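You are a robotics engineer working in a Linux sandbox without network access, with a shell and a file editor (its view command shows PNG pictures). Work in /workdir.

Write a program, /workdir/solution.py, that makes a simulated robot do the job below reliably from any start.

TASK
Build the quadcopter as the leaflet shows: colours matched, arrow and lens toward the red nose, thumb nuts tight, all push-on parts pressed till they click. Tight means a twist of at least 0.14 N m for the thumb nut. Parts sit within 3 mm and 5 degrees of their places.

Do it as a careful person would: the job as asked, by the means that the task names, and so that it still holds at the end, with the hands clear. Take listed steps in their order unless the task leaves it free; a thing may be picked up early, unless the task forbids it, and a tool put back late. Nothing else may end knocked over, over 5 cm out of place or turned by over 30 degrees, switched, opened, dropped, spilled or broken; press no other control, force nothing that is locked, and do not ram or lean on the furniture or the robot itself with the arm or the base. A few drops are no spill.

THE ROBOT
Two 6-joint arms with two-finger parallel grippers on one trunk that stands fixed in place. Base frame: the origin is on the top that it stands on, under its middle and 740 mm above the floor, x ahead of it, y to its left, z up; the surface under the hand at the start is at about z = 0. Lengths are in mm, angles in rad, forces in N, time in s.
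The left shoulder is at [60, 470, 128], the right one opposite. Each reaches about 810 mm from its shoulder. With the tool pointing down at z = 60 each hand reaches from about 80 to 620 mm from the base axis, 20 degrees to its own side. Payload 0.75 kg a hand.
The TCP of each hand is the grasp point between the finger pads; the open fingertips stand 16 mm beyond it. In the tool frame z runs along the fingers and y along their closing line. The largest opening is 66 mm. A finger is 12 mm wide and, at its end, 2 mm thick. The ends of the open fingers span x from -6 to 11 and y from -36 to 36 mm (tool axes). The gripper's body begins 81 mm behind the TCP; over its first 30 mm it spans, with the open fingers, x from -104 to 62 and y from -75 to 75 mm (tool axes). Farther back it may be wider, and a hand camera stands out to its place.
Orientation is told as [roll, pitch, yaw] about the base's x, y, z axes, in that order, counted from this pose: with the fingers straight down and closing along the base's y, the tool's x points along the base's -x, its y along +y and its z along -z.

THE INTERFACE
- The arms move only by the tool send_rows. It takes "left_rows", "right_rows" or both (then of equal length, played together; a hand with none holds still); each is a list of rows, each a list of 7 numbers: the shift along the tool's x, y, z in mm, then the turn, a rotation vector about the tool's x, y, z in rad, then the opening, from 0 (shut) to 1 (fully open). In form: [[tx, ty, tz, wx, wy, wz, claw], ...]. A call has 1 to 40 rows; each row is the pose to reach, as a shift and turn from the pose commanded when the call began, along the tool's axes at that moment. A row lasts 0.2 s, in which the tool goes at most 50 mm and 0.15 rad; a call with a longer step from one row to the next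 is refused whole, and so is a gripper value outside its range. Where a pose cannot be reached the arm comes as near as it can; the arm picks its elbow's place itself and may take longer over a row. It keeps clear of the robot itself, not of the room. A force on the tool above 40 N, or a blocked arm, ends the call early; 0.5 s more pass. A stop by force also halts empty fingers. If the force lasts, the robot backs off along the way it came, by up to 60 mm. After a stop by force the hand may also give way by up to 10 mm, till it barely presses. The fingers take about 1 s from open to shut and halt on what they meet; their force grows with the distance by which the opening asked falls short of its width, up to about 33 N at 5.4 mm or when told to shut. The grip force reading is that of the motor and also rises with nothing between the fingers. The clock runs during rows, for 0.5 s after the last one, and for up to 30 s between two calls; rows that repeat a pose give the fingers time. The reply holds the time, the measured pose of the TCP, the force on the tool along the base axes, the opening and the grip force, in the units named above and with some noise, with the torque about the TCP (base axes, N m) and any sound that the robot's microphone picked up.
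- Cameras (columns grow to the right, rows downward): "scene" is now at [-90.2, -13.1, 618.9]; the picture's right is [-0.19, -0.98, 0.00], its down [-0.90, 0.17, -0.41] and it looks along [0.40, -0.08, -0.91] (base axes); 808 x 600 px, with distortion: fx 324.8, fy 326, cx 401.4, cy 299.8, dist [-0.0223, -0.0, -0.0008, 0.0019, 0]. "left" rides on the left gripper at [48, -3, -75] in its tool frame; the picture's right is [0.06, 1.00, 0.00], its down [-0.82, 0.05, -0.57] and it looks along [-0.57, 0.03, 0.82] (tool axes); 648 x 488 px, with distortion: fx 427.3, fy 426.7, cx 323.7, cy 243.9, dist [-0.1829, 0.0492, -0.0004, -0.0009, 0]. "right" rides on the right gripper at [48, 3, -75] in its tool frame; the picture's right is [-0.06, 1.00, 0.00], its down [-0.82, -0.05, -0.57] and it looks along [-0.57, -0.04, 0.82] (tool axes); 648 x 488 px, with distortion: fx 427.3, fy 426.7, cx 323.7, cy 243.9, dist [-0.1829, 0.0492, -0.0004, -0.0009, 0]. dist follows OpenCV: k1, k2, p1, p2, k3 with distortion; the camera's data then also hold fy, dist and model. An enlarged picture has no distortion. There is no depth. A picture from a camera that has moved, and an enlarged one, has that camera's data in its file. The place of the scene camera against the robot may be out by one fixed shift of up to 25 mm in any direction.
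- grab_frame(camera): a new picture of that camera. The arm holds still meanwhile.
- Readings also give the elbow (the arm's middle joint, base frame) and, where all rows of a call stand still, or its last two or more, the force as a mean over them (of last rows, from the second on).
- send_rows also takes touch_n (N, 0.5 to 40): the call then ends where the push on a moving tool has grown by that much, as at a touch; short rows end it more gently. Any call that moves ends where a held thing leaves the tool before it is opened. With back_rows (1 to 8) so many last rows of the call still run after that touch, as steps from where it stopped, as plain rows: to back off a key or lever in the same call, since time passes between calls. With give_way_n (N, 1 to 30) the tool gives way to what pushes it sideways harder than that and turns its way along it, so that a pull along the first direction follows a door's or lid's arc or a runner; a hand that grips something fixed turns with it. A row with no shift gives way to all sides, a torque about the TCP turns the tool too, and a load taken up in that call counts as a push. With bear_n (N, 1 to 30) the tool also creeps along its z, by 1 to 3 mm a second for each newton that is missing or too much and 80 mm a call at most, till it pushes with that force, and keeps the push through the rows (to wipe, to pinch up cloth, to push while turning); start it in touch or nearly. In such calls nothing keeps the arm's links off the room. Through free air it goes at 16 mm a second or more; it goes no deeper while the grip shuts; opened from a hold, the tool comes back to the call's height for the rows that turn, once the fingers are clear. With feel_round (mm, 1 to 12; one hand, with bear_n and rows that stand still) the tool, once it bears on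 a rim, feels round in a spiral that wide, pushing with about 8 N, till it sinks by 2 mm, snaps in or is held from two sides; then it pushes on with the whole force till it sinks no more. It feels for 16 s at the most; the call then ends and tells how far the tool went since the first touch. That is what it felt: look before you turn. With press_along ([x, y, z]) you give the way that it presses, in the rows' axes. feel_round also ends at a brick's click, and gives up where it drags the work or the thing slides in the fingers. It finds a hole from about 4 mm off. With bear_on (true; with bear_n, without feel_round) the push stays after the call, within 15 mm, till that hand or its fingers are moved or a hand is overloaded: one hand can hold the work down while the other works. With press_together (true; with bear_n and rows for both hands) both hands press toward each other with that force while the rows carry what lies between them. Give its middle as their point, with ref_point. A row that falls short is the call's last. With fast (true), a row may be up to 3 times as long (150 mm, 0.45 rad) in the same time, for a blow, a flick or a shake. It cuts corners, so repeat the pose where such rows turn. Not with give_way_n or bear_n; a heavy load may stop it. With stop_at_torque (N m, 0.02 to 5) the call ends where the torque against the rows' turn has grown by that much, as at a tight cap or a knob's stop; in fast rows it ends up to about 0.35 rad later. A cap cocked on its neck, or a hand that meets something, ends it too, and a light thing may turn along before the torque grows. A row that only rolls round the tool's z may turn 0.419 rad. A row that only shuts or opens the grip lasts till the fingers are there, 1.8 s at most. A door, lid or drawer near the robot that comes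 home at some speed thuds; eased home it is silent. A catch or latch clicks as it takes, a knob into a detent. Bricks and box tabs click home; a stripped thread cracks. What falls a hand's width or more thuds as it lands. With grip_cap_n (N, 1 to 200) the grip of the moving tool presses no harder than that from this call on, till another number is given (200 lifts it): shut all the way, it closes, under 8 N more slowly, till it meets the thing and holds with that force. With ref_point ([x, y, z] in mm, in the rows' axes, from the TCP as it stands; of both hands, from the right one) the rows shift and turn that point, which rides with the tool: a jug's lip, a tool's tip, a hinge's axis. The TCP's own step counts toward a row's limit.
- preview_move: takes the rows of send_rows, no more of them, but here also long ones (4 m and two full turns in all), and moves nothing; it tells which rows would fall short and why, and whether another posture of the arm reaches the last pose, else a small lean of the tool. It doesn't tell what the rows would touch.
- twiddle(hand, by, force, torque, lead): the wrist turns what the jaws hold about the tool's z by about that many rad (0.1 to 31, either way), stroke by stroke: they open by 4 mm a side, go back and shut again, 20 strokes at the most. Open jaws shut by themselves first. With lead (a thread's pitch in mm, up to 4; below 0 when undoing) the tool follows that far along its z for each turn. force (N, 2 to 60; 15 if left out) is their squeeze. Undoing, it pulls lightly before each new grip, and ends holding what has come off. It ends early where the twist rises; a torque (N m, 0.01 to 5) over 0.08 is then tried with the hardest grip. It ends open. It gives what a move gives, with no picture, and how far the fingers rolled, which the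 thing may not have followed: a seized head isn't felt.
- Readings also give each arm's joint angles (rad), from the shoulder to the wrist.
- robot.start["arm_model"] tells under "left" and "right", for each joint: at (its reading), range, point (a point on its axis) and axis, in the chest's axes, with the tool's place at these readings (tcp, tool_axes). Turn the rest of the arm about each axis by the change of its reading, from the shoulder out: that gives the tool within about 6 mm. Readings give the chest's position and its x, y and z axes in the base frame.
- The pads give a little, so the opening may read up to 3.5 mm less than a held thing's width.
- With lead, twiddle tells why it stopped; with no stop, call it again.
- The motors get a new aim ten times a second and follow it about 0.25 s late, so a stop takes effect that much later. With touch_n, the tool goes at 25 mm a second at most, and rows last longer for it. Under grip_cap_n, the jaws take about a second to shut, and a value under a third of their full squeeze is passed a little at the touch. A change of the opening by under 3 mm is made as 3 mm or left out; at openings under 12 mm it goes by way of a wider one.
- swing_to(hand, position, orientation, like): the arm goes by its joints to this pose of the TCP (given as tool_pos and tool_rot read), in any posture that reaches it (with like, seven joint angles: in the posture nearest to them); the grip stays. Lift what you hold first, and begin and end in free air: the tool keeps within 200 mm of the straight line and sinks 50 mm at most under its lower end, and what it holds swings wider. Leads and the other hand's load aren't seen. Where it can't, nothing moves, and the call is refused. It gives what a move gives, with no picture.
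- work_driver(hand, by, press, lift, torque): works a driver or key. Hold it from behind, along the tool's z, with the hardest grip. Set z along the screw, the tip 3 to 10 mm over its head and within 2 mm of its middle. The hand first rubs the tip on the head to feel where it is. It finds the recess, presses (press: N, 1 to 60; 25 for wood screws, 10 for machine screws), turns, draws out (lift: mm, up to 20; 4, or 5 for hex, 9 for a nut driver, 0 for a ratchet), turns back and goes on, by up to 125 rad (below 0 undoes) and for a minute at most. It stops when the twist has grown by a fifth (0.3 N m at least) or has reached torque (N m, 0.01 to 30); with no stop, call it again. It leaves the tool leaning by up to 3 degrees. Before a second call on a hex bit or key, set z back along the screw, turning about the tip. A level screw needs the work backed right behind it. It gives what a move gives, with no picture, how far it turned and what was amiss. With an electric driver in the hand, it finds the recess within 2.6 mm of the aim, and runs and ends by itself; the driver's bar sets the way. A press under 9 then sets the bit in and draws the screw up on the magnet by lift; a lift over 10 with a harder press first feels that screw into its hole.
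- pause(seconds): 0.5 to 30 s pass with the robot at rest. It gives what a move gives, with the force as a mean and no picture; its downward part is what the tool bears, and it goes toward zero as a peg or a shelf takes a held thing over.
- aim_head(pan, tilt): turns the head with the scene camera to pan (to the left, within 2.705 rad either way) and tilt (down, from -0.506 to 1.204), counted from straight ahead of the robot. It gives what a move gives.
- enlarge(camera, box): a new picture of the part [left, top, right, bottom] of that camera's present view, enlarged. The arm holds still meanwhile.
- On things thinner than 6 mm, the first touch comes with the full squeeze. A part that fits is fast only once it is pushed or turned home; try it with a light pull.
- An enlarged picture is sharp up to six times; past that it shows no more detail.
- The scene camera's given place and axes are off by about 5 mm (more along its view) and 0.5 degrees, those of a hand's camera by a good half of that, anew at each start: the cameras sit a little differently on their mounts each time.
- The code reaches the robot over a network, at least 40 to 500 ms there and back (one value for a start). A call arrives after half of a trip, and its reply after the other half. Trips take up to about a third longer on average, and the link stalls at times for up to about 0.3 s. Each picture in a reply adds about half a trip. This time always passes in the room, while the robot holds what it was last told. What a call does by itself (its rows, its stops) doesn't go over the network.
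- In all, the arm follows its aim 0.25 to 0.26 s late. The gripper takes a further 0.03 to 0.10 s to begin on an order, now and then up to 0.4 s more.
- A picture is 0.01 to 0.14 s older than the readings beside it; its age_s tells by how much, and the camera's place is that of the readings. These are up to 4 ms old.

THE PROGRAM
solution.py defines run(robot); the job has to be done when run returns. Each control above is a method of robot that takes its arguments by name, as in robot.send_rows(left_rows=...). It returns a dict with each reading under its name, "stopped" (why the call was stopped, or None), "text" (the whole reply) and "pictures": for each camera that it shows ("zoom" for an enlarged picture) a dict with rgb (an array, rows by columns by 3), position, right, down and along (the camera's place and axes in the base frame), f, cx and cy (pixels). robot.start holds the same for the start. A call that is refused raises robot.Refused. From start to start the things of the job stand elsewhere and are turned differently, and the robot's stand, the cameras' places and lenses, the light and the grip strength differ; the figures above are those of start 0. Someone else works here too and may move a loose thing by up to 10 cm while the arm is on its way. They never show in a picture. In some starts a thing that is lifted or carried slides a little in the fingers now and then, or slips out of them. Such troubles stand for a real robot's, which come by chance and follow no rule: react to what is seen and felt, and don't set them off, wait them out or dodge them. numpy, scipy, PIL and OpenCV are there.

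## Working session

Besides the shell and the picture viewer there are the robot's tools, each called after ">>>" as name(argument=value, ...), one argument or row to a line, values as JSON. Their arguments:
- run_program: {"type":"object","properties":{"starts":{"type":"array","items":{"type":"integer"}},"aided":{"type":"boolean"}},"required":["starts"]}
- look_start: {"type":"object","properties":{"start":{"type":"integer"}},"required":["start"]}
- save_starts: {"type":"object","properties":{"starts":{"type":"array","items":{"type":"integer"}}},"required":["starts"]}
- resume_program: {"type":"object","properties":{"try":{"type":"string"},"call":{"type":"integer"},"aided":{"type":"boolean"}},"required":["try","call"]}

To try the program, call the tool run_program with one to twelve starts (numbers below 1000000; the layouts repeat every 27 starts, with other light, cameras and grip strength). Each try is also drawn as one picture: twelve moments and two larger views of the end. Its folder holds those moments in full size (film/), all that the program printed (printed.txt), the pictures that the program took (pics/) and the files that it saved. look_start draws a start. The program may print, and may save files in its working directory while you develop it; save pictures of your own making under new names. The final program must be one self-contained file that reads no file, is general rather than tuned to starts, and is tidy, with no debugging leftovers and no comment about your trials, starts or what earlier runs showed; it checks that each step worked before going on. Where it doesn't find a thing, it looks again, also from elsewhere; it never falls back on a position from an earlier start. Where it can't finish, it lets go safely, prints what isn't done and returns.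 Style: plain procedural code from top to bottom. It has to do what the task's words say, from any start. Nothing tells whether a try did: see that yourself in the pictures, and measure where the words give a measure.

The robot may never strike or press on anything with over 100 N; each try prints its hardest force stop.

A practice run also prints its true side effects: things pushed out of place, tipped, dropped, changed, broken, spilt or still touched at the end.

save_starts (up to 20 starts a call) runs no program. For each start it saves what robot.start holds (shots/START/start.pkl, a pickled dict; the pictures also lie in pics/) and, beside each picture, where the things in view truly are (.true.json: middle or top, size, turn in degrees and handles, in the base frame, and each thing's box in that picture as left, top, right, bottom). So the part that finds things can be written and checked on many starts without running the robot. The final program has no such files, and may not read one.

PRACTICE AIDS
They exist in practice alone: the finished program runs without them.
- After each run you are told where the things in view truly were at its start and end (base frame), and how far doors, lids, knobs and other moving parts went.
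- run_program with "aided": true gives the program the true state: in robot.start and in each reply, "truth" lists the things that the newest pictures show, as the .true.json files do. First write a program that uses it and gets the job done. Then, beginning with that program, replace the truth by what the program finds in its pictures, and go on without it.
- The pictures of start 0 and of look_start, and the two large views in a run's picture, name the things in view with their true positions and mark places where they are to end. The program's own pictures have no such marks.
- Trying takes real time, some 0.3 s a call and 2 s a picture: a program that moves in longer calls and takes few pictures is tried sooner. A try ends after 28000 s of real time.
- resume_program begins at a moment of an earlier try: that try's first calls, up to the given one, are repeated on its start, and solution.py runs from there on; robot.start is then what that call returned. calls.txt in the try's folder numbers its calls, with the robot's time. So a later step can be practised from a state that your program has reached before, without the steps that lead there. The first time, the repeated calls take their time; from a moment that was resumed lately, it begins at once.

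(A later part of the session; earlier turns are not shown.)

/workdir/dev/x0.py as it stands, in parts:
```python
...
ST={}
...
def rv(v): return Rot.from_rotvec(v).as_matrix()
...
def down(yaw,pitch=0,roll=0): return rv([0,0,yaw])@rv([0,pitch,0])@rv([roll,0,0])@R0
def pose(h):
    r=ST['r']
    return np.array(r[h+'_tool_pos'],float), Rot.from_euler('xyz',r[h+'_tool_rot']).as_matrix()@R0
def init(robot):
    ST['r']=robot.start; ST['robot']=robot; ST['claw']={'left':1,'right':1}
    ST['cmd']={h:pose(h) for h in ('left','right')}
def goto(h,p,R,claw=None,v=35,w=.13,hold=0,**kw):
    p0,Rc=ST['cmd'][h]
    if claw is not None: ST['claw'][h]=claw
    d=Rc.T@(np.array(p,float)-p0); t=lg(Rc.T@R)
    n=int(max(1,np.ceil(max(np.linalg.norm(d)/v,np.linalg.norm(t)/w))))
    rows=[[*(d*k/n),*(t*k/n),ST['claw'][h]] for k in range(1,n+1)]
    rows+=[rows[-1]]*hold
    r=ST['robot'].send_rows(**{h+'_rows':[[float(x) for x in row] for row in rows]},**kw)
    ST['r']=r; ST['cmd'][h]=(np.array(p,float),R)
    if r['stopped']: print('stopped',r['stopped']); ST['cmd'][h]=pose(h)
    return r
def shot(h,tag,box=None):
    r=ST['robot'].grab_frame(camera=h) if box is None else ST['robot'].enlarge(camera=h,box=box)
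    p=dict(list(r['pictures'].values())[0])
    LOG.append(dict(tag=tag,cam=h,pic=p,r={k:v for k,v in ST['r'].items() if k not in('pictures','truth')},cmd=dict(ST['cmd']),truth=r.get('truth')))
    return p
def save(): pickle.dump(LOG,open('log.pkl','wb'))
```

>>> run_program(
  starts=[5],
  aided=true,
)

```text
start 5: the program ran to its end; ended at 250 s after 196 calls; force stops 0; side effects: none; picture: runs/006_start5/film.png
truly, at the start (base frame, mm): drone body middle [237.0, -91.0, 15.0], turned 45.0 degrees; motor arm middle [141.0, 107.0, 19.0], turned 118.0 degrees; motor arm middle [105.0, 271.0, 19.0], turned 51.0 degrees; motor arm middle [210.0, 221.0, 19.0], turned 93.0 degrees; motor arm middle [328.0, 345.0, 19.0], turned 123.0 degrees; top deck middle [396.0, 145.0, 7.0], turned 137.0 degrees; flight controller middle [400.0, -2.0, 7.0], turned -59.0 degrees; canopy middle [307.0, -502.0, 12.0], turned 0.0 degrees; battery pack middle [243.0, -403.0, 13.0], turned 128.0 degrees; drone camera middle [178.0, -398.0, 11.0], turned -6.0 degrees; antenna middle [211.0, 80.0, 8.0], turned 128.0 degrees; propeller middle [429.0, -238.0, 9.0], turned -31.0 degrees; propeller middle [496.0, -340.0, 9.0], turned 105.0 degrees; propeller middle [215.0, -317.0, 9.0], turned 31.0 degrees; propeller middle [397.0, -128.0, 9.0], turned -151.0 degrees; thumb nut middle [335.0, -232.0, 7.0], turned -135.0 degrees
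truly, at the end (base frame, mm): drone body middle [237.0, -91.0, 15.0], turned 45.0 degrees; motor arm middle [141.0, 107.0, 19.0], turned 118.0 degrees; motor arm middle [105.0, 271.0, 19.0], turned 51.0 degrees; motor arm middle [210.0, 221.0, 19.0], turned 93.0 degrees; motor arm middle [328.0, 345.0, 19.0], turned 123.0 degrees; top deck middle [396.0, 145.0, 7.0], turned 137.0 degrees; flight controller middle [400.0, -2.0, 7.0], turned -59.0 degrees; canopy middle [307.0, -502.0, 12.0], turned 0.0 degrees; battery pack middle [243.0, -403.0, 13.0], turned 128.0 degrees; drone camera middle [178.0, -398.0, 11.0], turned -6.0 degrees; antenna middle [211.0, 80.0, 8.0], turned 128.0 degrees; propeller middle [429.0, -238.0, 9.0], turned -31.0 degrees; propeller middle [496.0, -340.0, 9.0], turned 105.0 degrees; propeller middle [215.0, -317.0, 9.0], turned 31.0 degrees; propeller middle [397.0, -128.0, 9.0], turned -151.0 degrees; thumb nut middle [335.0, -232.0, 7.0], turned -135.0 degrees
-0.1]
right 0 2.4 0 [ 281.5 -131.7   95.8] [0.2 0.9 3.3] [ 0.  -0.6  0.2]
right 0 1.6 0.5 [ 239.7 -182.6   57. ] [1.7 1.3 3. ] [-0.2 -0.6  0.3]
right 0 0.8 0.5 [ 173.1 -156.7   57. ] [ 3.2 -2.2  0.6] [-0.1 -0.8 -0.2]
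right 8 1.6 0 [ 244.1 -440.5   61. ] [2.6 0.9 2.3] [ 0.3 -0.7 -0.1]
right 8 0.3 0 [ 207.2 -414.1   61. ] [2.2 0.5 2.9] [ 0.1 -0.4 -0. ]
right 8 -1.0 0 [ 222.7 -371.4   61. ] [1.6 0.2 4.4] [ 0.  -0.5  0.1]
right 9 1.6 0 [ 179.1 -435.5   59. ] [ 1.8  1.  45.7] [ 0.2 -0.5  0.1]
right 9 0.3 0 [ 142.2 -409.1   59. ] [ 1.7  1.4 45.5] [ 0.3 -0.6  0.2]
right 9 -1.0 0 [ 157.7 -366.4   59. ] [ 1.2 -0.4 47.8] [ 0.1 -0.4  0.1]
right 7 1.6 0 [ 308.1 -539.5   60. ] [ 1.5  1.  46. ] [ 0.3 -0.6  0.2]
right 7 0.3 0 [ 271.2 -513.1   60. ] [ 0.9  0.2 45.3] [ 0.3 -0.3  0. ]
right 7 -1.0 0 [ 286.7 -470.4   60. ] [ 0.7  0.9 48.3] [ 0.2 -0.5  0.1]
right 15 1.6 0 [ 336.1 -269.5   55. ] [ 2.4 -0.2 48.8] [ 0.  -0.4 -0.2]
right 15 0.3 0 [ 299.2 -243.1   55. ] [ 1.7 -0.3 47.1] [-0.1 -0.3  0.2]
right 15 -1.0 0 [ 314.7 -200.4   55. ] [ 2.6  0.6 47. ] [ 0.  -0.3  0.3]
right 13 1.6 0 [ 216.1 -354.5   57. ] [ 0.9  0.1 48.5] [ 0.1 -0.7  0.3]
right 13 0.3 0 [ 179.2 -328.1   57. ] [ 0.8 -0.4 48.2] [-0.1 -0.6 -0.1]
right 13 -1.0 0 [ 194.7 -285.4   57. ] [ 2.8  0.9 46.8] [ 0.  -0.6  0. ]
left 5 -0.5 0 [338.1 176.6  96. ] [3.8 0.8 2.3] [ 0.4 -0.6  0.1]
left 5 -1.3 0 [378.3 208.6  96. ] [ 1.3 -1.3  3.5] [ 0.1 -0.7  0. ]
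left 5 -2.1 0 [429.3 202.   96. ] [ 1.3 -0.1  3.9] [ 0.1 -0.5 -0.2]
left 5 -1.3 0.5 [369.1 241.9  53.5] [ 2.6 -0.8  5.1] [ 0.1 -0.7 -0.3]
left 3 -2.3 0 [238.8 253.2  75.2] [ 1.5 -0.4  1.9] [-0.1 -0.5  0.3]
left 3 -1.2 0 [194.3 261.3  75.2] [ 2.7 -0.2  4.4] [ 0.2 -0.8  0.1]
left 3 0 0 [166.8 221.   75.2] [3.  0.  0.7] [ 0.2 -0.7  0. ]
left 3 -1.2 0.6 [185.6 283.8  41. ] [ 2.7 -1.2  2.5] [-0.1 -0.8 -0.3]
left 10 -2.3 0 [239.8 112.2  64.2] [ 2.5 -0.3  1.1] [ 0.2 -0.7  0.6]
left 10 -1.2 0 [195.3 120.3  64.2] [ 3.5 -0.6  1.5] [ 0.2 -0.8 -0.1]
left 10 0 0 [167.8  80.   64.2] [2.7 2.  0. ] [ 0.2 -0.8 -0.3]
left 10 -1.2 0.6 [186.6 142.8  30. ] [ 0.9 -1.   2. ] [ 0.2 -0.8 -0.3]
left 6 -1.8 0 [409.8  40.1  63.2] [2.7 0.9 0.8] [ 0.3 -0.4  0.1]
left 6 -1 0 [376.7  34.4  63.2] [ 3.3  0.1 -1.6] [ 0.9 -0.2 -0.3]
left 6 -0.4 0 [360.2  14.8  63.2] [3.  1.8 1.8] [ 0.3 -0.7 -0.1]
left 6 -1.2 0.6 [375.6  60.8  29. ] [ 1.3 -0.4  2.3] [ 0.3 -0.7 -0.2]
left 4 -0.6 0.6 [272.4 383.   41. ] [ 2.8 -0.6  3.7] [-0.2 -1.1 -0.2]
left 4 0.5 0.6 [268.9 312.7  41. ] [ 2.9 -0.4  3.3] [ 0.1 -0.8  0.1]
```

```bash
cd /workdir/runs; ls; cat $(ls -d 0* | tail -1)/printed.txt
```

```text
002_start1
004_start5
005_start5
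006_start5
right 0 0 0 [176.7 -91.   95.8] [2.2 0.6 1.5] [-0.3 -0.4 -0.1]
right 0 0.8 0 [ 195.  -134.3   95.8] [-0.1 -0.   0.7] [-0.4 -0.5 -0. ]
right 0 1.6 0 [ 238.8 -151.3   95.8] [0.8 1.2 3.4] [-0.  -0.5 -0.1]
right 0 2.4 0 [ 281.5 -131.7   95.8] [0.2 0.9 3.3] [ 0.  -0.6  0.2]
right 0 1.6 0.5 [ 239.7 -182.6   57. ] [1.7 1.3 3. ] [-0.2 -0.6  0.3]
right 0 0.8 0.5 [ 173.1 -156.7   57. ] [ 3.2 -2.2  0.6] [-0.1 -0.8 -0.2]
right 8 1.6 0 [ 244.1 -440.5   61. ] [2.6 0.9 2.3] [ 0.3 -0.7 -0.1]
right 8 0.3 0 [ 207.2 -414.1   61. ] [2.2 0.5 2.9] [ 0.1 -0.4 -0. ]
right 8 -1.0 0 [ 222.7 -371.4   61. ] [1.6 0.2 4.4] [ 0.  -0.5  0.1]
right 9 1.6 0 [ 179.1 -435.5   59. ] [ 1.8  1.  45.7] [ 0.2 -0.5  0.1]
right 9 0.3 0 [ 142.2 -409.1   59. ] [ 1.7  1.4 45.5] [ 0.3 -0.6  0.2]
right 9 -1.0 0 [ 157.7 -366.4   59. ] [ 1.2 -0.4 47.8] [ 0.1 -0.4  0.1]
right 7 1.6 0 [ 308.1 -539.5   60. ] [ 1.5  1.  46. ] [ 0.3 -0.6  0.2]
right 7 0.3 0 [ 271.2 -513.1   60. ] [ 0.9  0.2 45.3] [ 0.3 -0.3  0. ]
right 7 -1.0 0 [ 286.7 -470.4   60. ] [ 0.7  0.9 48.3] [ 0.2 -0.5  0.1]
right 15 1.6 0 [ 336.1 -269.5   55. ] [ 2.4 -0.2 48.8] [ 0.  -0.4 -0.2]
right 15 0.3 0 [ 299.2 -243.1   55. ] [ 1.7 -0.3 47.1] [-0.1 -0.3  0.2]
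right 15 -1.0 0 [ 314.7 -200.4   55. ] [ 2.6  0.6 47. ] [ 0.  -0.3  0.3]
right 13 1.6 0 [ 216.1 -354.5   57. ] [ 0.9  0.1 48.5] [ 0.1 -0.7  0.3]
right 13 0.3 0 [ 179.2 -328.1   57. ] [ 0.8 -0.4 48.2] [-0.1 -0.6 -0.1]
right 13 -1.0 0 [ 194.7 -285.4   57. ] [ 2.8  0.9 46.8] [ 0.  -0.6  0. ]
left 5 -0.5 0 [338.1 176.6  96. ] [3.8 0.8 2.3] [ 0.4 -0.6  0.1]
left 5 -1.3 0 [378.3 208.6  96. ] [ 1.3 -1.3  3.5] [ 0.1 -0.7  0. ]
left 5 -2.1 0 [429.3 202.   96. ] [ 1.3 -0.1  3.9] [ 0.1 -0.5 -0.2]
left 5 -1.3 0.5 [369.1 241.9  53.5] [ 2.6 -0.8  5.1] [ 0.1 -0.7 -0.3]
left 3 -2.3 0 [238.8 253.2  75.2] [ 1.5 -0.4  1.9] [-0.1 -0.5  0.3]
left 3 -1.2 0 [194.3 261.3  75.2] [ 2.7 -0.2  4.4] [ 0.2 -0.8  0.1]
left 3 0 0 [166.8 221.   75.2] [3.  0.  0.7] [ 0.2 -0.7  0. ]
left 3 -1.2 0.6 [185.6 283.8  41. ] [ 2.7 -1.2  2.5] [-0.1 -0.8 -0.3]
left 10 -2.3 0 [239.8 112.2  64.2] [ 2.5 -0.3  1.1] [ 0.2 -0.7  0.6]
left 10 -1.2 0 [195.3 120.3  64.2] [ 3.5 -0.6  1.5] [ 0.2 -0.8 -0.1]
left 10 0 0 [167.8  80.   64.2] [2.7 2.  0. ] [ 0.2 -0.8 -0.3]
left 10 -1.2 0.6 [186.6 142.8  30. ] [ 0.9 -1.   2. ] [ 0.2 -0.8 -0.3]
left 6 -1.8 0 [409.8  40.1  63.2] [2.7 0.9 0.8] [ 0.3 -0.4  0.1]
left 6 -1 0 [376.7  34.4  63.2] [ 3.3  0.1 -1.6] [ 0.9 -0.2 -0.3]
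left 6 -0.4 0 [360.2  14.8  63.2] [3.  1.8 1.8] [ 0.3 -0.7 -0.1]
left 6 -1.2 0.6 [375.6  60.8  29. ] [ 1.3 -0.4  2.3] [ 0.3 -0.7 -0.2]
left 4 -0.6 0.6 [272.4 383.   41. ] [ 2.8 -0.6  3.7] [-0.2 -1.1 -0.2]
left 4 0.5 0.6 [268.9 312.7  41. ] [ 2.9 -0.4  3.3] [ 0.1 -0.8  0.1]
```

```bash
cd /workdir/dev; cat > mont.py <<'E'
import cv2,numpy as np,pickle
def mont(ims,cols=3,w=540,out='/tmp/m.png',labels=None):
    h=int(w*ims[0].shape[0]/ims[0].shape[1])
    I=[cv2.resize(i,(w,h),interpolation=cv2.INTER_AREA) for i in ims]
    if labels:
        for i,l in zip(I,labels): cv2.putText(i,str(l),(4,16),0,.5,(0,0,0),3); cv2.putText(i,str(l),(4,16),0,.5,(255,255,255),1)
    while len(I)%cols: I.append(I[0]*0)
    cv2.imwrite(out,np.vstack([np.hstack(I[i:i+cols]) for i in range(0,len(I),cols)]))
def bgr(e): return np.ascontiguousarray(e['pic']['rgb'][:,:,::-1])
E
python3 -c "
from mont import *
L=pickle.load(open('../runs/006_start5/log.pkl','rb'))
for k in (12,18,20): print(L[k]['r']['text'].split('\n')[-8:])
idx=[0,4,8,1,5,9,42,43,49,50,56,57]
mont([bgr(L[i]) for i in idx],labels=[(i,L[i]['tag']) for i in idx])
print({k:v for k,v in L[1]['pic'].items() if k!='rgb'},L[1]['pic']['rgb'].shape)
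"
```

```text
['right_opening: 66.0', 'right_grasp_force: 0.1', 'right_joint angles: [0.157, -0.408, 0.0, 2.557, 0.003, 0.981, -1.445]', 'right_elbow: [-4.1, -479.9, 427.0]', "right joints allow a turn about the tool's z of: [4.363, -1.571]", 'chest position: [0.1, 0.1, 127.8]', 'chest axes: [[1.0, 0.0, 0.0], [0.0, 1.0, 0.0], [0.0, 0.0, 1.0]]', 'head pan, tilt: [-0.117, 0.972]']
['right_grasp_force: 0.1', 'right_joint angles: [0.284, -0.764, 0.0, 2.609, 0.0, 1.286, -1.318]', 'right_elbow: [-98.0, -515.9, 386.0]', "right hand out of reach, approached as far as the arm can: row 1 (row 1: the arm would meet the robot's body; short by 18.0 mm and 0.0 rad)", "right joints allow a turn about the tool's z of: [4.363, -1.745]", 'chest position: [0.1, 0.1, 127.8]', 'chest axes: [[1.0, 0.0, 0.0], [0.0, 1.0, 0.0], [0.0, 0.0, 1.0]]', 'head pan, tilt: [-0.117, 0.972]']
['right_opening: 66.0', 'right_grasp_force: 0.1', 'right_joint angles: [0.644, -0.869, 0.0, 2.651, -0.002, 1.351, 0.34]', 'right_elbow: [-92.9, -584.0, 367.0]', "right joints allow a turn about the tool's z of: [0.175, -0.873]", 'chest position: [0.1, 0.1, 127.8]', 'chest axes: [[1.0, 0.0, 0.0], [0.0, 1.0, 0.0], [0.0, 0.0, 1.0]]', 'head pan, tilt: [-0.117, 0.972]']
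{'position': array([130.4, -87.5, 171.8]), 'right': array([ 0.0607,  0.9981, -0.0039]), 'down': array([ 0.8126, -0.0473,  0.5808]), 'along': array([ 0.5796, -0.0384, -0.814 ]), 'f': 647.6, 'cx': 322.7, 'cy': 243.3, 'age_s': 0.08} (488, 648, 3)
```

View /tmp/m.png

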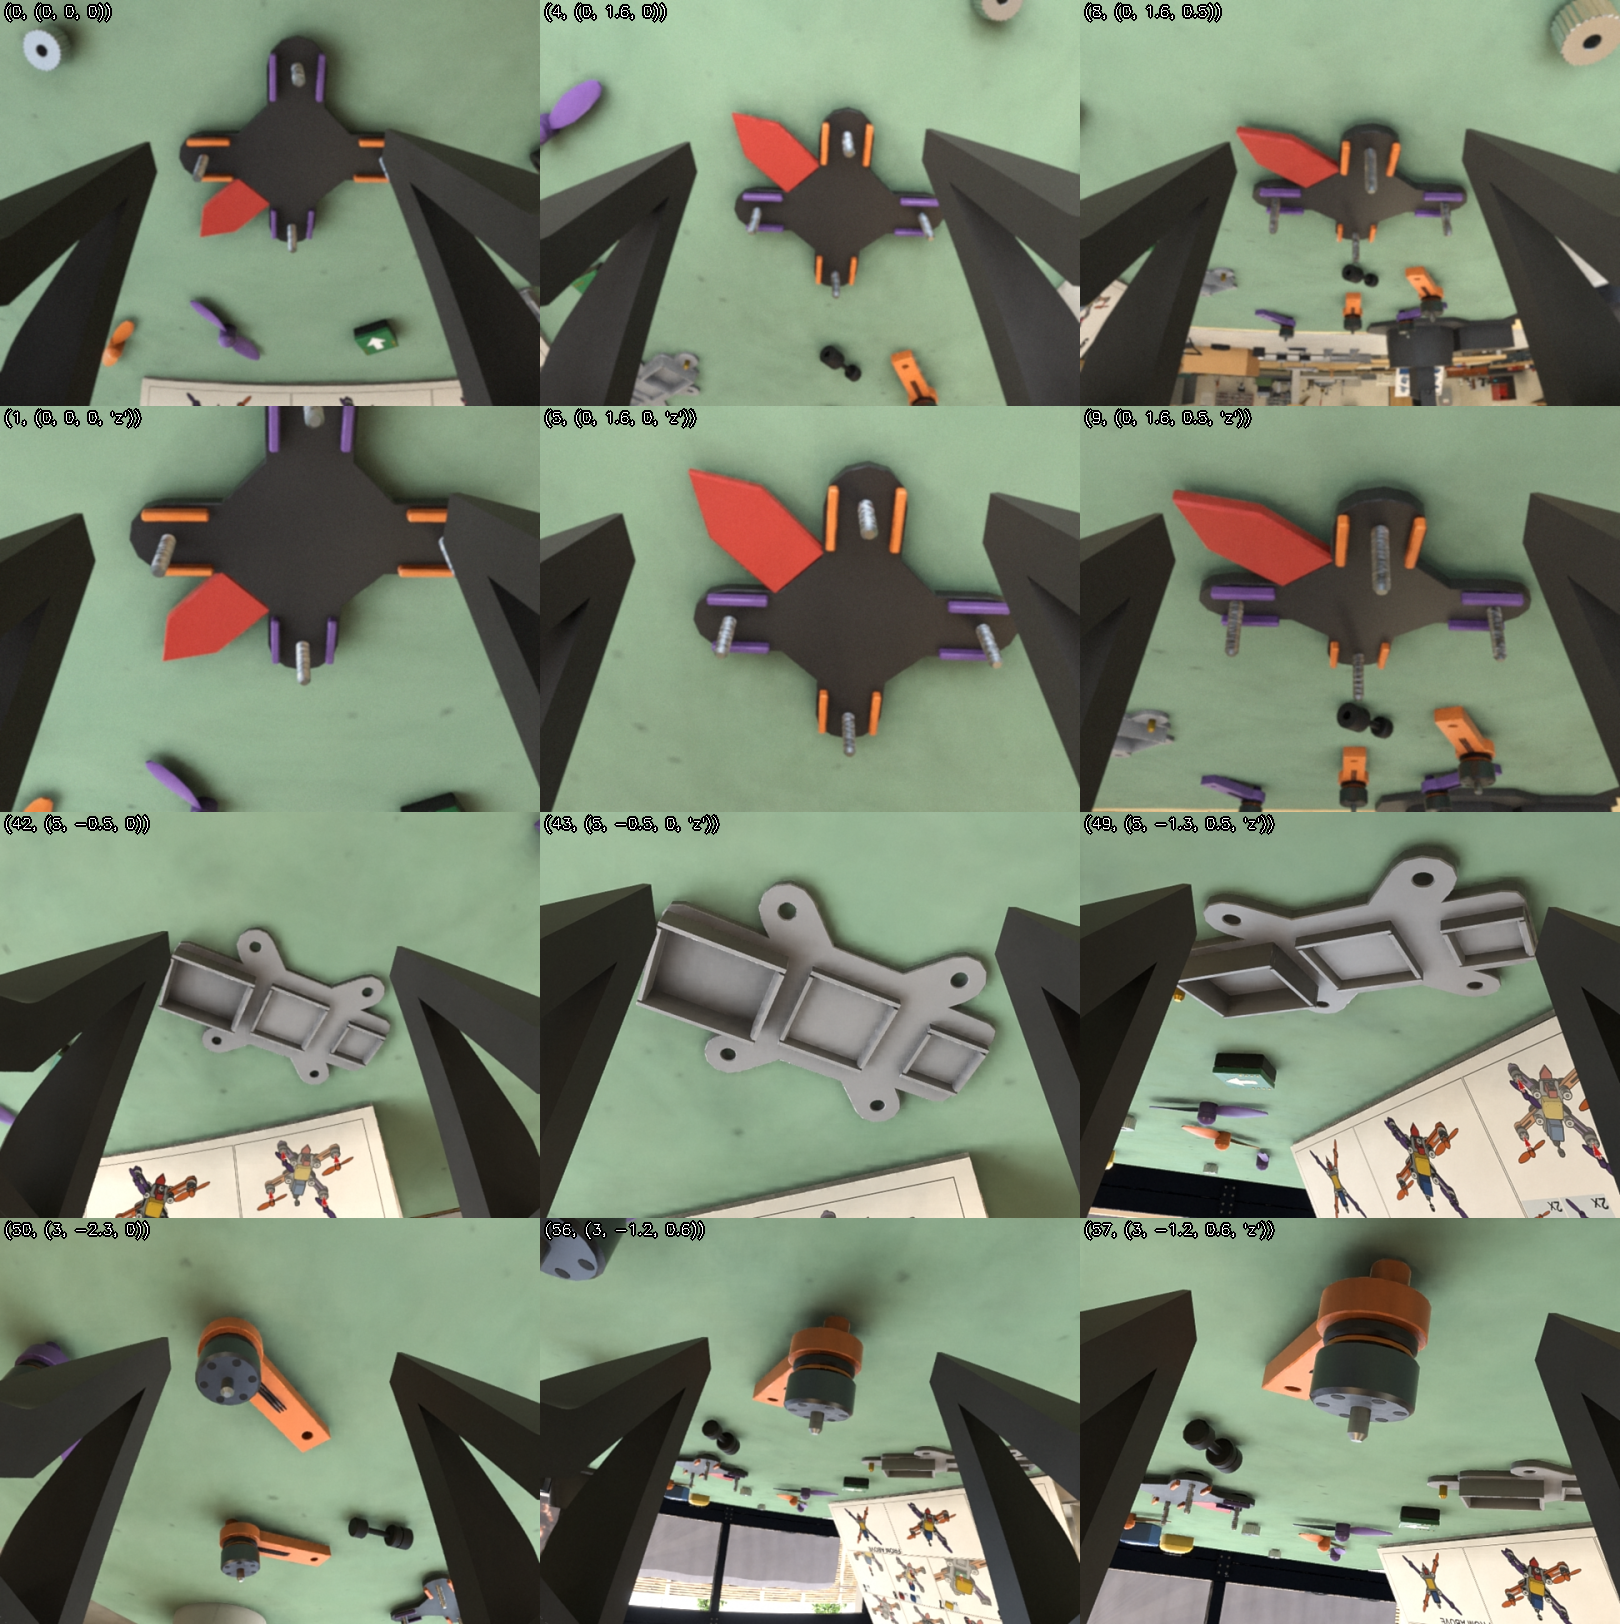

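```bash
cd /workdir/dev; python3 -c "
from mont import *
L=pickle.load(open('../runs/006_start5/log.pkl','rb'))
idx=[13,19,21,25,31,37,61,65,67,73,75,77]
mont([bgr(L[i])[::-1,::-1] for i in idx],labels=[(i,L[i]['tag']) for i in idx])
"
```

```text
(no output)
```

View /tmp/m.png

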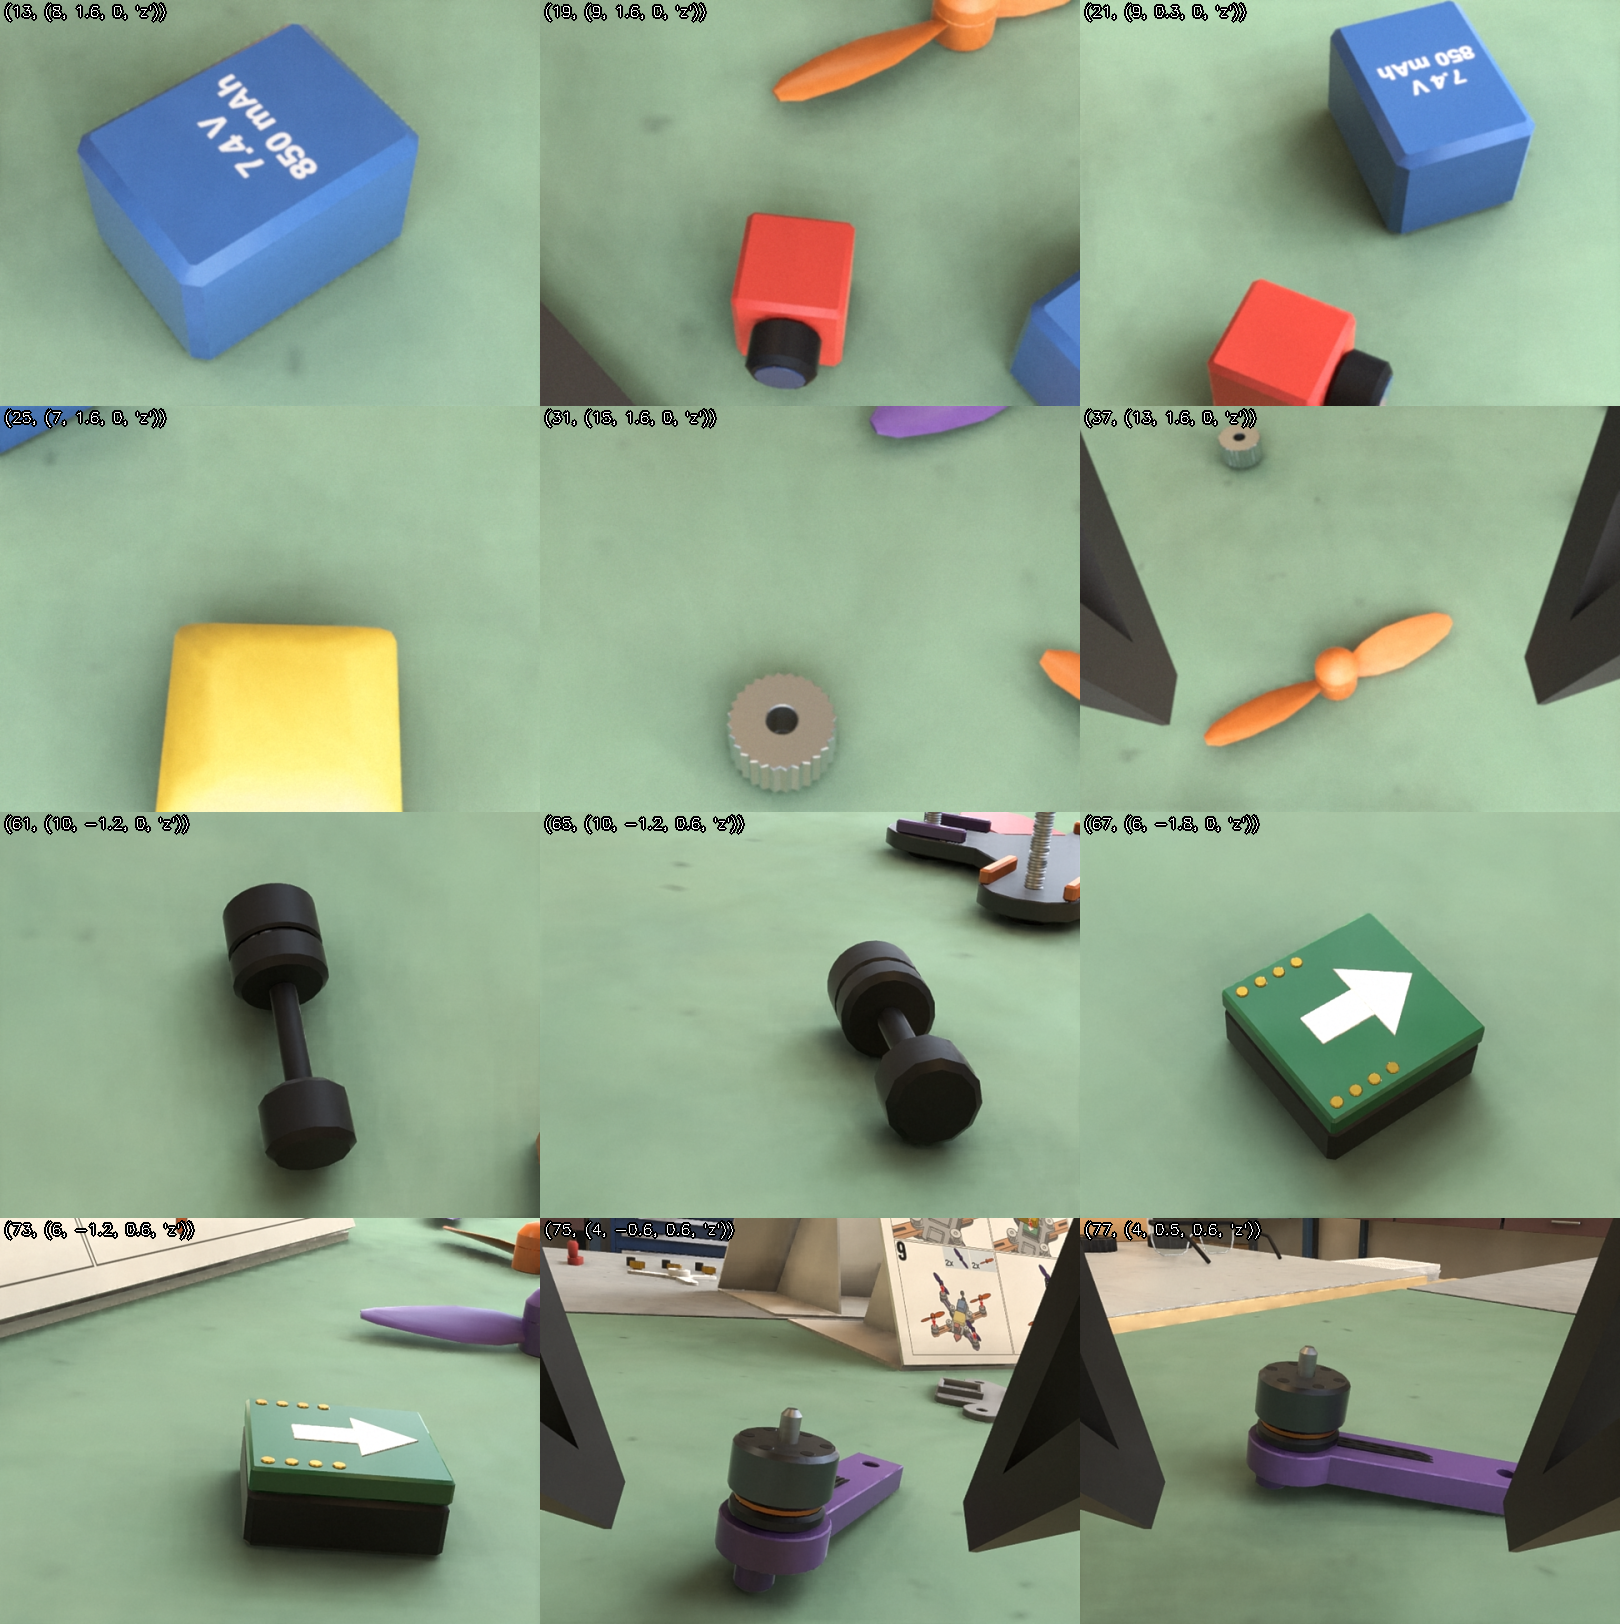

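```bash
cd /workdir/dev; python3 - <<'E'
s=open('x0.py').read()
s=s.replace("""    if r['stopped']: print""","""    if 'out of reach' in r['text']: print('short',h,p); ST['cmd'][h]=pose(h)
    if r['stopped']: print""")
open('x0.py','w').write(s)
E
cat > e2.py <<'E'
def run(robot):
    init(robot)
    T=robot.start['truth']
    rng=np.random.default_rng(0)
    # fingers
    for h,p,y in (('right',[330,-560,150],-1.2),('left',[380,470,120],1.2)):
        goto(h,p,down(y,.45))
        for c in (1,.75,.5,.3,.15,0):
            goto(h,p,down(y,.45),claw=c,hold=5)
            shot(h,('fing',c))
        goto(h,p,down(y,.45),claw=1,hold=5)
    def over(h,c,y,pt,dist):
        R=down(y,-pt)
        cam=np.array([48,0,-75.]); ax=np.array([-.57,0,.82])
        return c-R@(cam+ax*dist),R
    def views(h,i,yp,dist):
        c=np.array(T[i]['centre'],float)
        for y,pt in yp:
            p,R=over(h,c,y,pt,dist)
            p0,_=ST['cmd'][h]
            goto(h,[p0[0],p0[1],max(p0[2],120)],ST['cmd'][h][1])
            goto(h,[p[0],p[1],max(p[2],120)],R)
            goto(h,p,R,hold=2)
            shot(h,(i,y,pt))
            shot(h,(i,y,pt,'z'),[324-180,244-135,324+180,244+135] if max(T[i]['size'])>60 else [324-110,244-82,324+110,244+82])
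    views('right',7,[(.6,0),(-.7,0),(1.6,.5),(.2,.6)],175)
    views('right',9,[(2.4,0),(1.2,0),(2.9,.3)],175)
    views('right',8,[(1.6,0),(2.6,.3)],175)
    views('right',15,[(.6,0),(1.6,.6),(1.6,-.4)],150)
    views('right',11,[(.6,0),(1.1,.6),(-.5,.6),(1.6,-.3)],170)
    views('right',14,[(.6,0),(2.1,.6),(1.2,.6)],170)
    # repeatability
    for h,i,y,dist in (('right',0,1.5,210),('left',5,-.8,220)):
        if h=='left': goto('right',[330,-358,234],down(0))
        c=np.array(T[i]['centre'],float)
        p,R=over(h,c,y,0,dist); p=p-R@[25,0,0]
        goto(h,p+[0,0,40],R)
        for k in range(40):
            a=(20,20,5,1.5)[k//10]
            d=rng.uniform(-a,a,3)
            goto(h,p+d,rv(rng.uniform(-1,1,3)*(.2,0,0,0)[k//10])@R,hold=2)
            shot(h,('rep',i,k))
    save()
E
cat x0.py e2.py > ../solution.py
```

```text
(no output)
```

>>> run_program(
  starts=[5],
)

```text
start 5: the program crashed; ended at 0 s after 0 calls; force stops 0; side effects: none; picture: runs/007_start5/film.png
truly, at the start (base frame, mm): drone body middle [237.0, -91.0, 15.0], turned 45.0 degrees; motor arm middle [141.0, 107.0, 19.0], turned 118.0 degrees; motor arm middle [105.0, 271.0, 19.0], turned 51.0 degrees; motor arm middle [210.0, 221.0, 19.0], turned 93.0 degrees; motor arm middle [328.0, 345.0, 19.0], turned 123.0 degrees; top deck middle [396.0, 145.0, 7.0], turned 137.0 degrees; flight controller middle [400.0, -2.0, 7.0], turned -59.0 degrees; canopy middle [307.0, -502.0, 12.0], turned 0.0 degrees; battery pack middle [243.0, -403.0, 13.0], turned 128.0 degrees; drone camera middle [178.0, -398.0, 11.0], turned -6.0 degrees; antenna middle [211.0, 80.0, 8.0], turned 128.0 degrees; propeller middle [429.0, -238.0, 9.0], turned -31.0 degrees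; propeller middle [496.0, -340.0, 9.0], turned 105.0 degrees; propeller middle [215.0, -317.0, 9.0], turned 31.0 degrees; propeller middle [397.0, -128.0, 9.0], turned -151.0 degrees; thumb nut middle [335.0, -232.0, 7.0], turned -135.0 degrees
truly, at the end (base frame, mm): drone body middle [237.0, -91.0, 15.0], turned 45.0 degrees; motor arm middle [141.0, 107.0, 19.0], turned 118.0 degrees; motor arm middle [105.0, 271.0, 19.0], turned 51.0 degrees; motor arm middle [210.0, 221.0, 19.0], turned 93.0 degrees; motor arm middle [328.0, 345.0, 19.0], turned 123.0 degrees; top deck middle [396.0, 145.0, 7.0], turned 137.0 degrees; flight controller middle [400.0, -2.0, 7.0], turned -59.0 degrees; canopy middle [307.0, -502.0, 12.0], turned 0.0 degrees; battery pack middle [243.0, -403.0, 13.0], turned 128.0 degrees; drone camera middle [178.0, -398.0, 11.0], turned -6.0 degrees; antenna middle [211.0, 80.0, 8.0], turned 128.0 degrees; propeller middle [429.0, -238.0, 9.0], turned -31.0 degrees; propeller middle [496.0, -340.0, 9.0], turned 105.0 degrees; propeller middle [215.0, -317.0, 9.0], turned 31.0 degrees; propeller middle [397.0, -128.0, 9.0], turned -151.0 degrees; thumb nut middle [335.0, -232.0, 7.0], turned -135.0 degrees
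Traceback (most recent call last):
  File "solution.py", line 35, in run
    T=robot.start['truth']
      ~~~~~~~~~~~^^^^^^^^^
KeyError: 'truth'
```

>>> run_program(
  starts=[5],
  aided=true,
)

```text
start 5: the program ran to its end; ended at 333 s after 286 calls; force stops 0; side effects: none; picture: runs/008_start5/film.png
truly, at the start (base frame, mm): drone body middle [237.0, -91.0, 15.0], turned 45.0 degrees; motor arm middle [141.0, 107.0, 19.0], turned 118.0 degrees; motor arm middle [105.0, 271.0, 19.0], turned 51.0 degrees; motor arm middle [210.0, 221.0, 19.0], turned 93.0 degrees; motor arm middle [328.0, 345.0, 19.0], turned 123.0 degrees; top deck middle [396.0, 145.0, 7.0], turned 137.0 degrees; flight controller middle [400.0, -2.0, 7.0], turned -59.0 degrees; canopy middle [307.0, -502.0, 12.0], turned 0.0 degrees; battery pack middle [243.0, -403.0, 13.0], turned 128.0 degrees; drone camera middle [178.0, -398.0, 11.0], turned -6.0 degrees; antenna middle [211.0, 80.0, 8.0], turned 128.0 degrees; propeller middle [429.0, -238.0, 9.0], turned -31.0 degrees; propeller middle [496.0, -340.0, 9.0], turned 105.0 degrees; propeller middle [215.0, -317.0, 9.0], turned 31.0 degrees; propeller middle [397.0, -128.0, 9.0], turned -151.0 degrees; thumb nut middle [335.0, -232.0, 7.0], turned -135.0 degrees
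truly, at the end (base frame, mm): drone body middle [237.0, -91.0, 15.0], turned 45.0 degrees; motor arm middle [141.0, 107.0, 19.0], turned 118.0 degrees; motor arm middle [105.0, 271.0, 19.0], turned 51.0 degrees; motor arm middle [210.0, 221.0, 19.0], turned 93.0 degrees; motor arm middle [328.0, 345.0, 19.0], turned 123.0 degrees; top deck middle [396.0, 145.0, 7.0], turned 137.0 degrees; flight controller middle [400.0, -2.0, 7.0], turned -59.0 degrees; canopy middle [307.0, -502.0, 12.0], turned 0.0 degrees; battery pack middle [243.0, -403.0, 13.0], turned 128.0 degrees; drone camera middle [178.0, -398.0, 11.0], turned -6.0 degrees; antenna middle [211.0, 80.0, 8.0], turned 128.0 degrees; propeller middle [429.0, -238.0, 9.0], turned -31.0 degrees; propeller middle [496.0, -340.0, 9.0], turned 105.0 degrees; propeller middle [215.0, -317.0, 9.0], turned 31.0 degrees; propeller middle [397.0, -128.0, 9.0], turned -151.0 degrees; thumb nut middle [335.0, -232.0, 7.0], turned -135.0 degrees
short right [ 227.23323634 -518.16952349   39.31524162]
short right [ 159.24798621 -446.2330227    79.5       ]
```

```bash
cd /workdir/dev; python3 -c "
from mont import *
L=pickle.load(open('../runs/008_start5/log.pkl','rb'))
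print(len(L),[(e['r'][e['cam']+'_opening'],e['r'][e['cam']+'_grasp_force']) for e in L[:12]])
idx=[0,2,4,5]
mont([bgr(L[i]) for i in idx],cols=2,w=810,labels=[(i,L[i]['tag']) for i in idx])
print([(i,e['tag']) for i,e in enumerate(L) if e['tag'][-1]=='z'])
"
```

```text
130 [(66.0, 0.1), (50.1, 0.0), (33.0, 0.1), (20.1, 0.0), (9.9, 0.1), (0.0, 26.3), (66.0, 0.1), (50.1, 0.0), (33.0, 0.1), (20.1, 0.0), (9.9, 0.0), (0.0, 25.8)]
[(13, (7, 0.6, 0, 'z')), (15, (7, -0.7, 0, 'z')), (17, (7, 1.6, 0.5, 'z')), (19, (7, 0.2, 0.6, 'z')), (21, (9, 2.4, 0, 'z')), (23, (9, 1.2, 0, 'z')), (25, (9, 2.9, 0.3, 'z')), (27, (8, 1.6, 0, 'z')), (29, (8, 2.6, 0.3, 'z')), (31, (15, 0.6, 0, 'z')), (33, (15, 1.6, 0.6, 'z')), (35, (15, 1.6, -0.4, 'z')), (37, (11, 0.6, 0, 'z')), (39, (11, 1.1, 0.6, 'z')), (41, (11, -0.5, 0.6, 'z')), (43, (11, 1.6, -0.3, 'z')), (45, (14, 0.6, 0, 'z')), (47, (14, 2.1, 0.6, 'z')), (49, (14, 1.2, 0.6, 'z'))]
```

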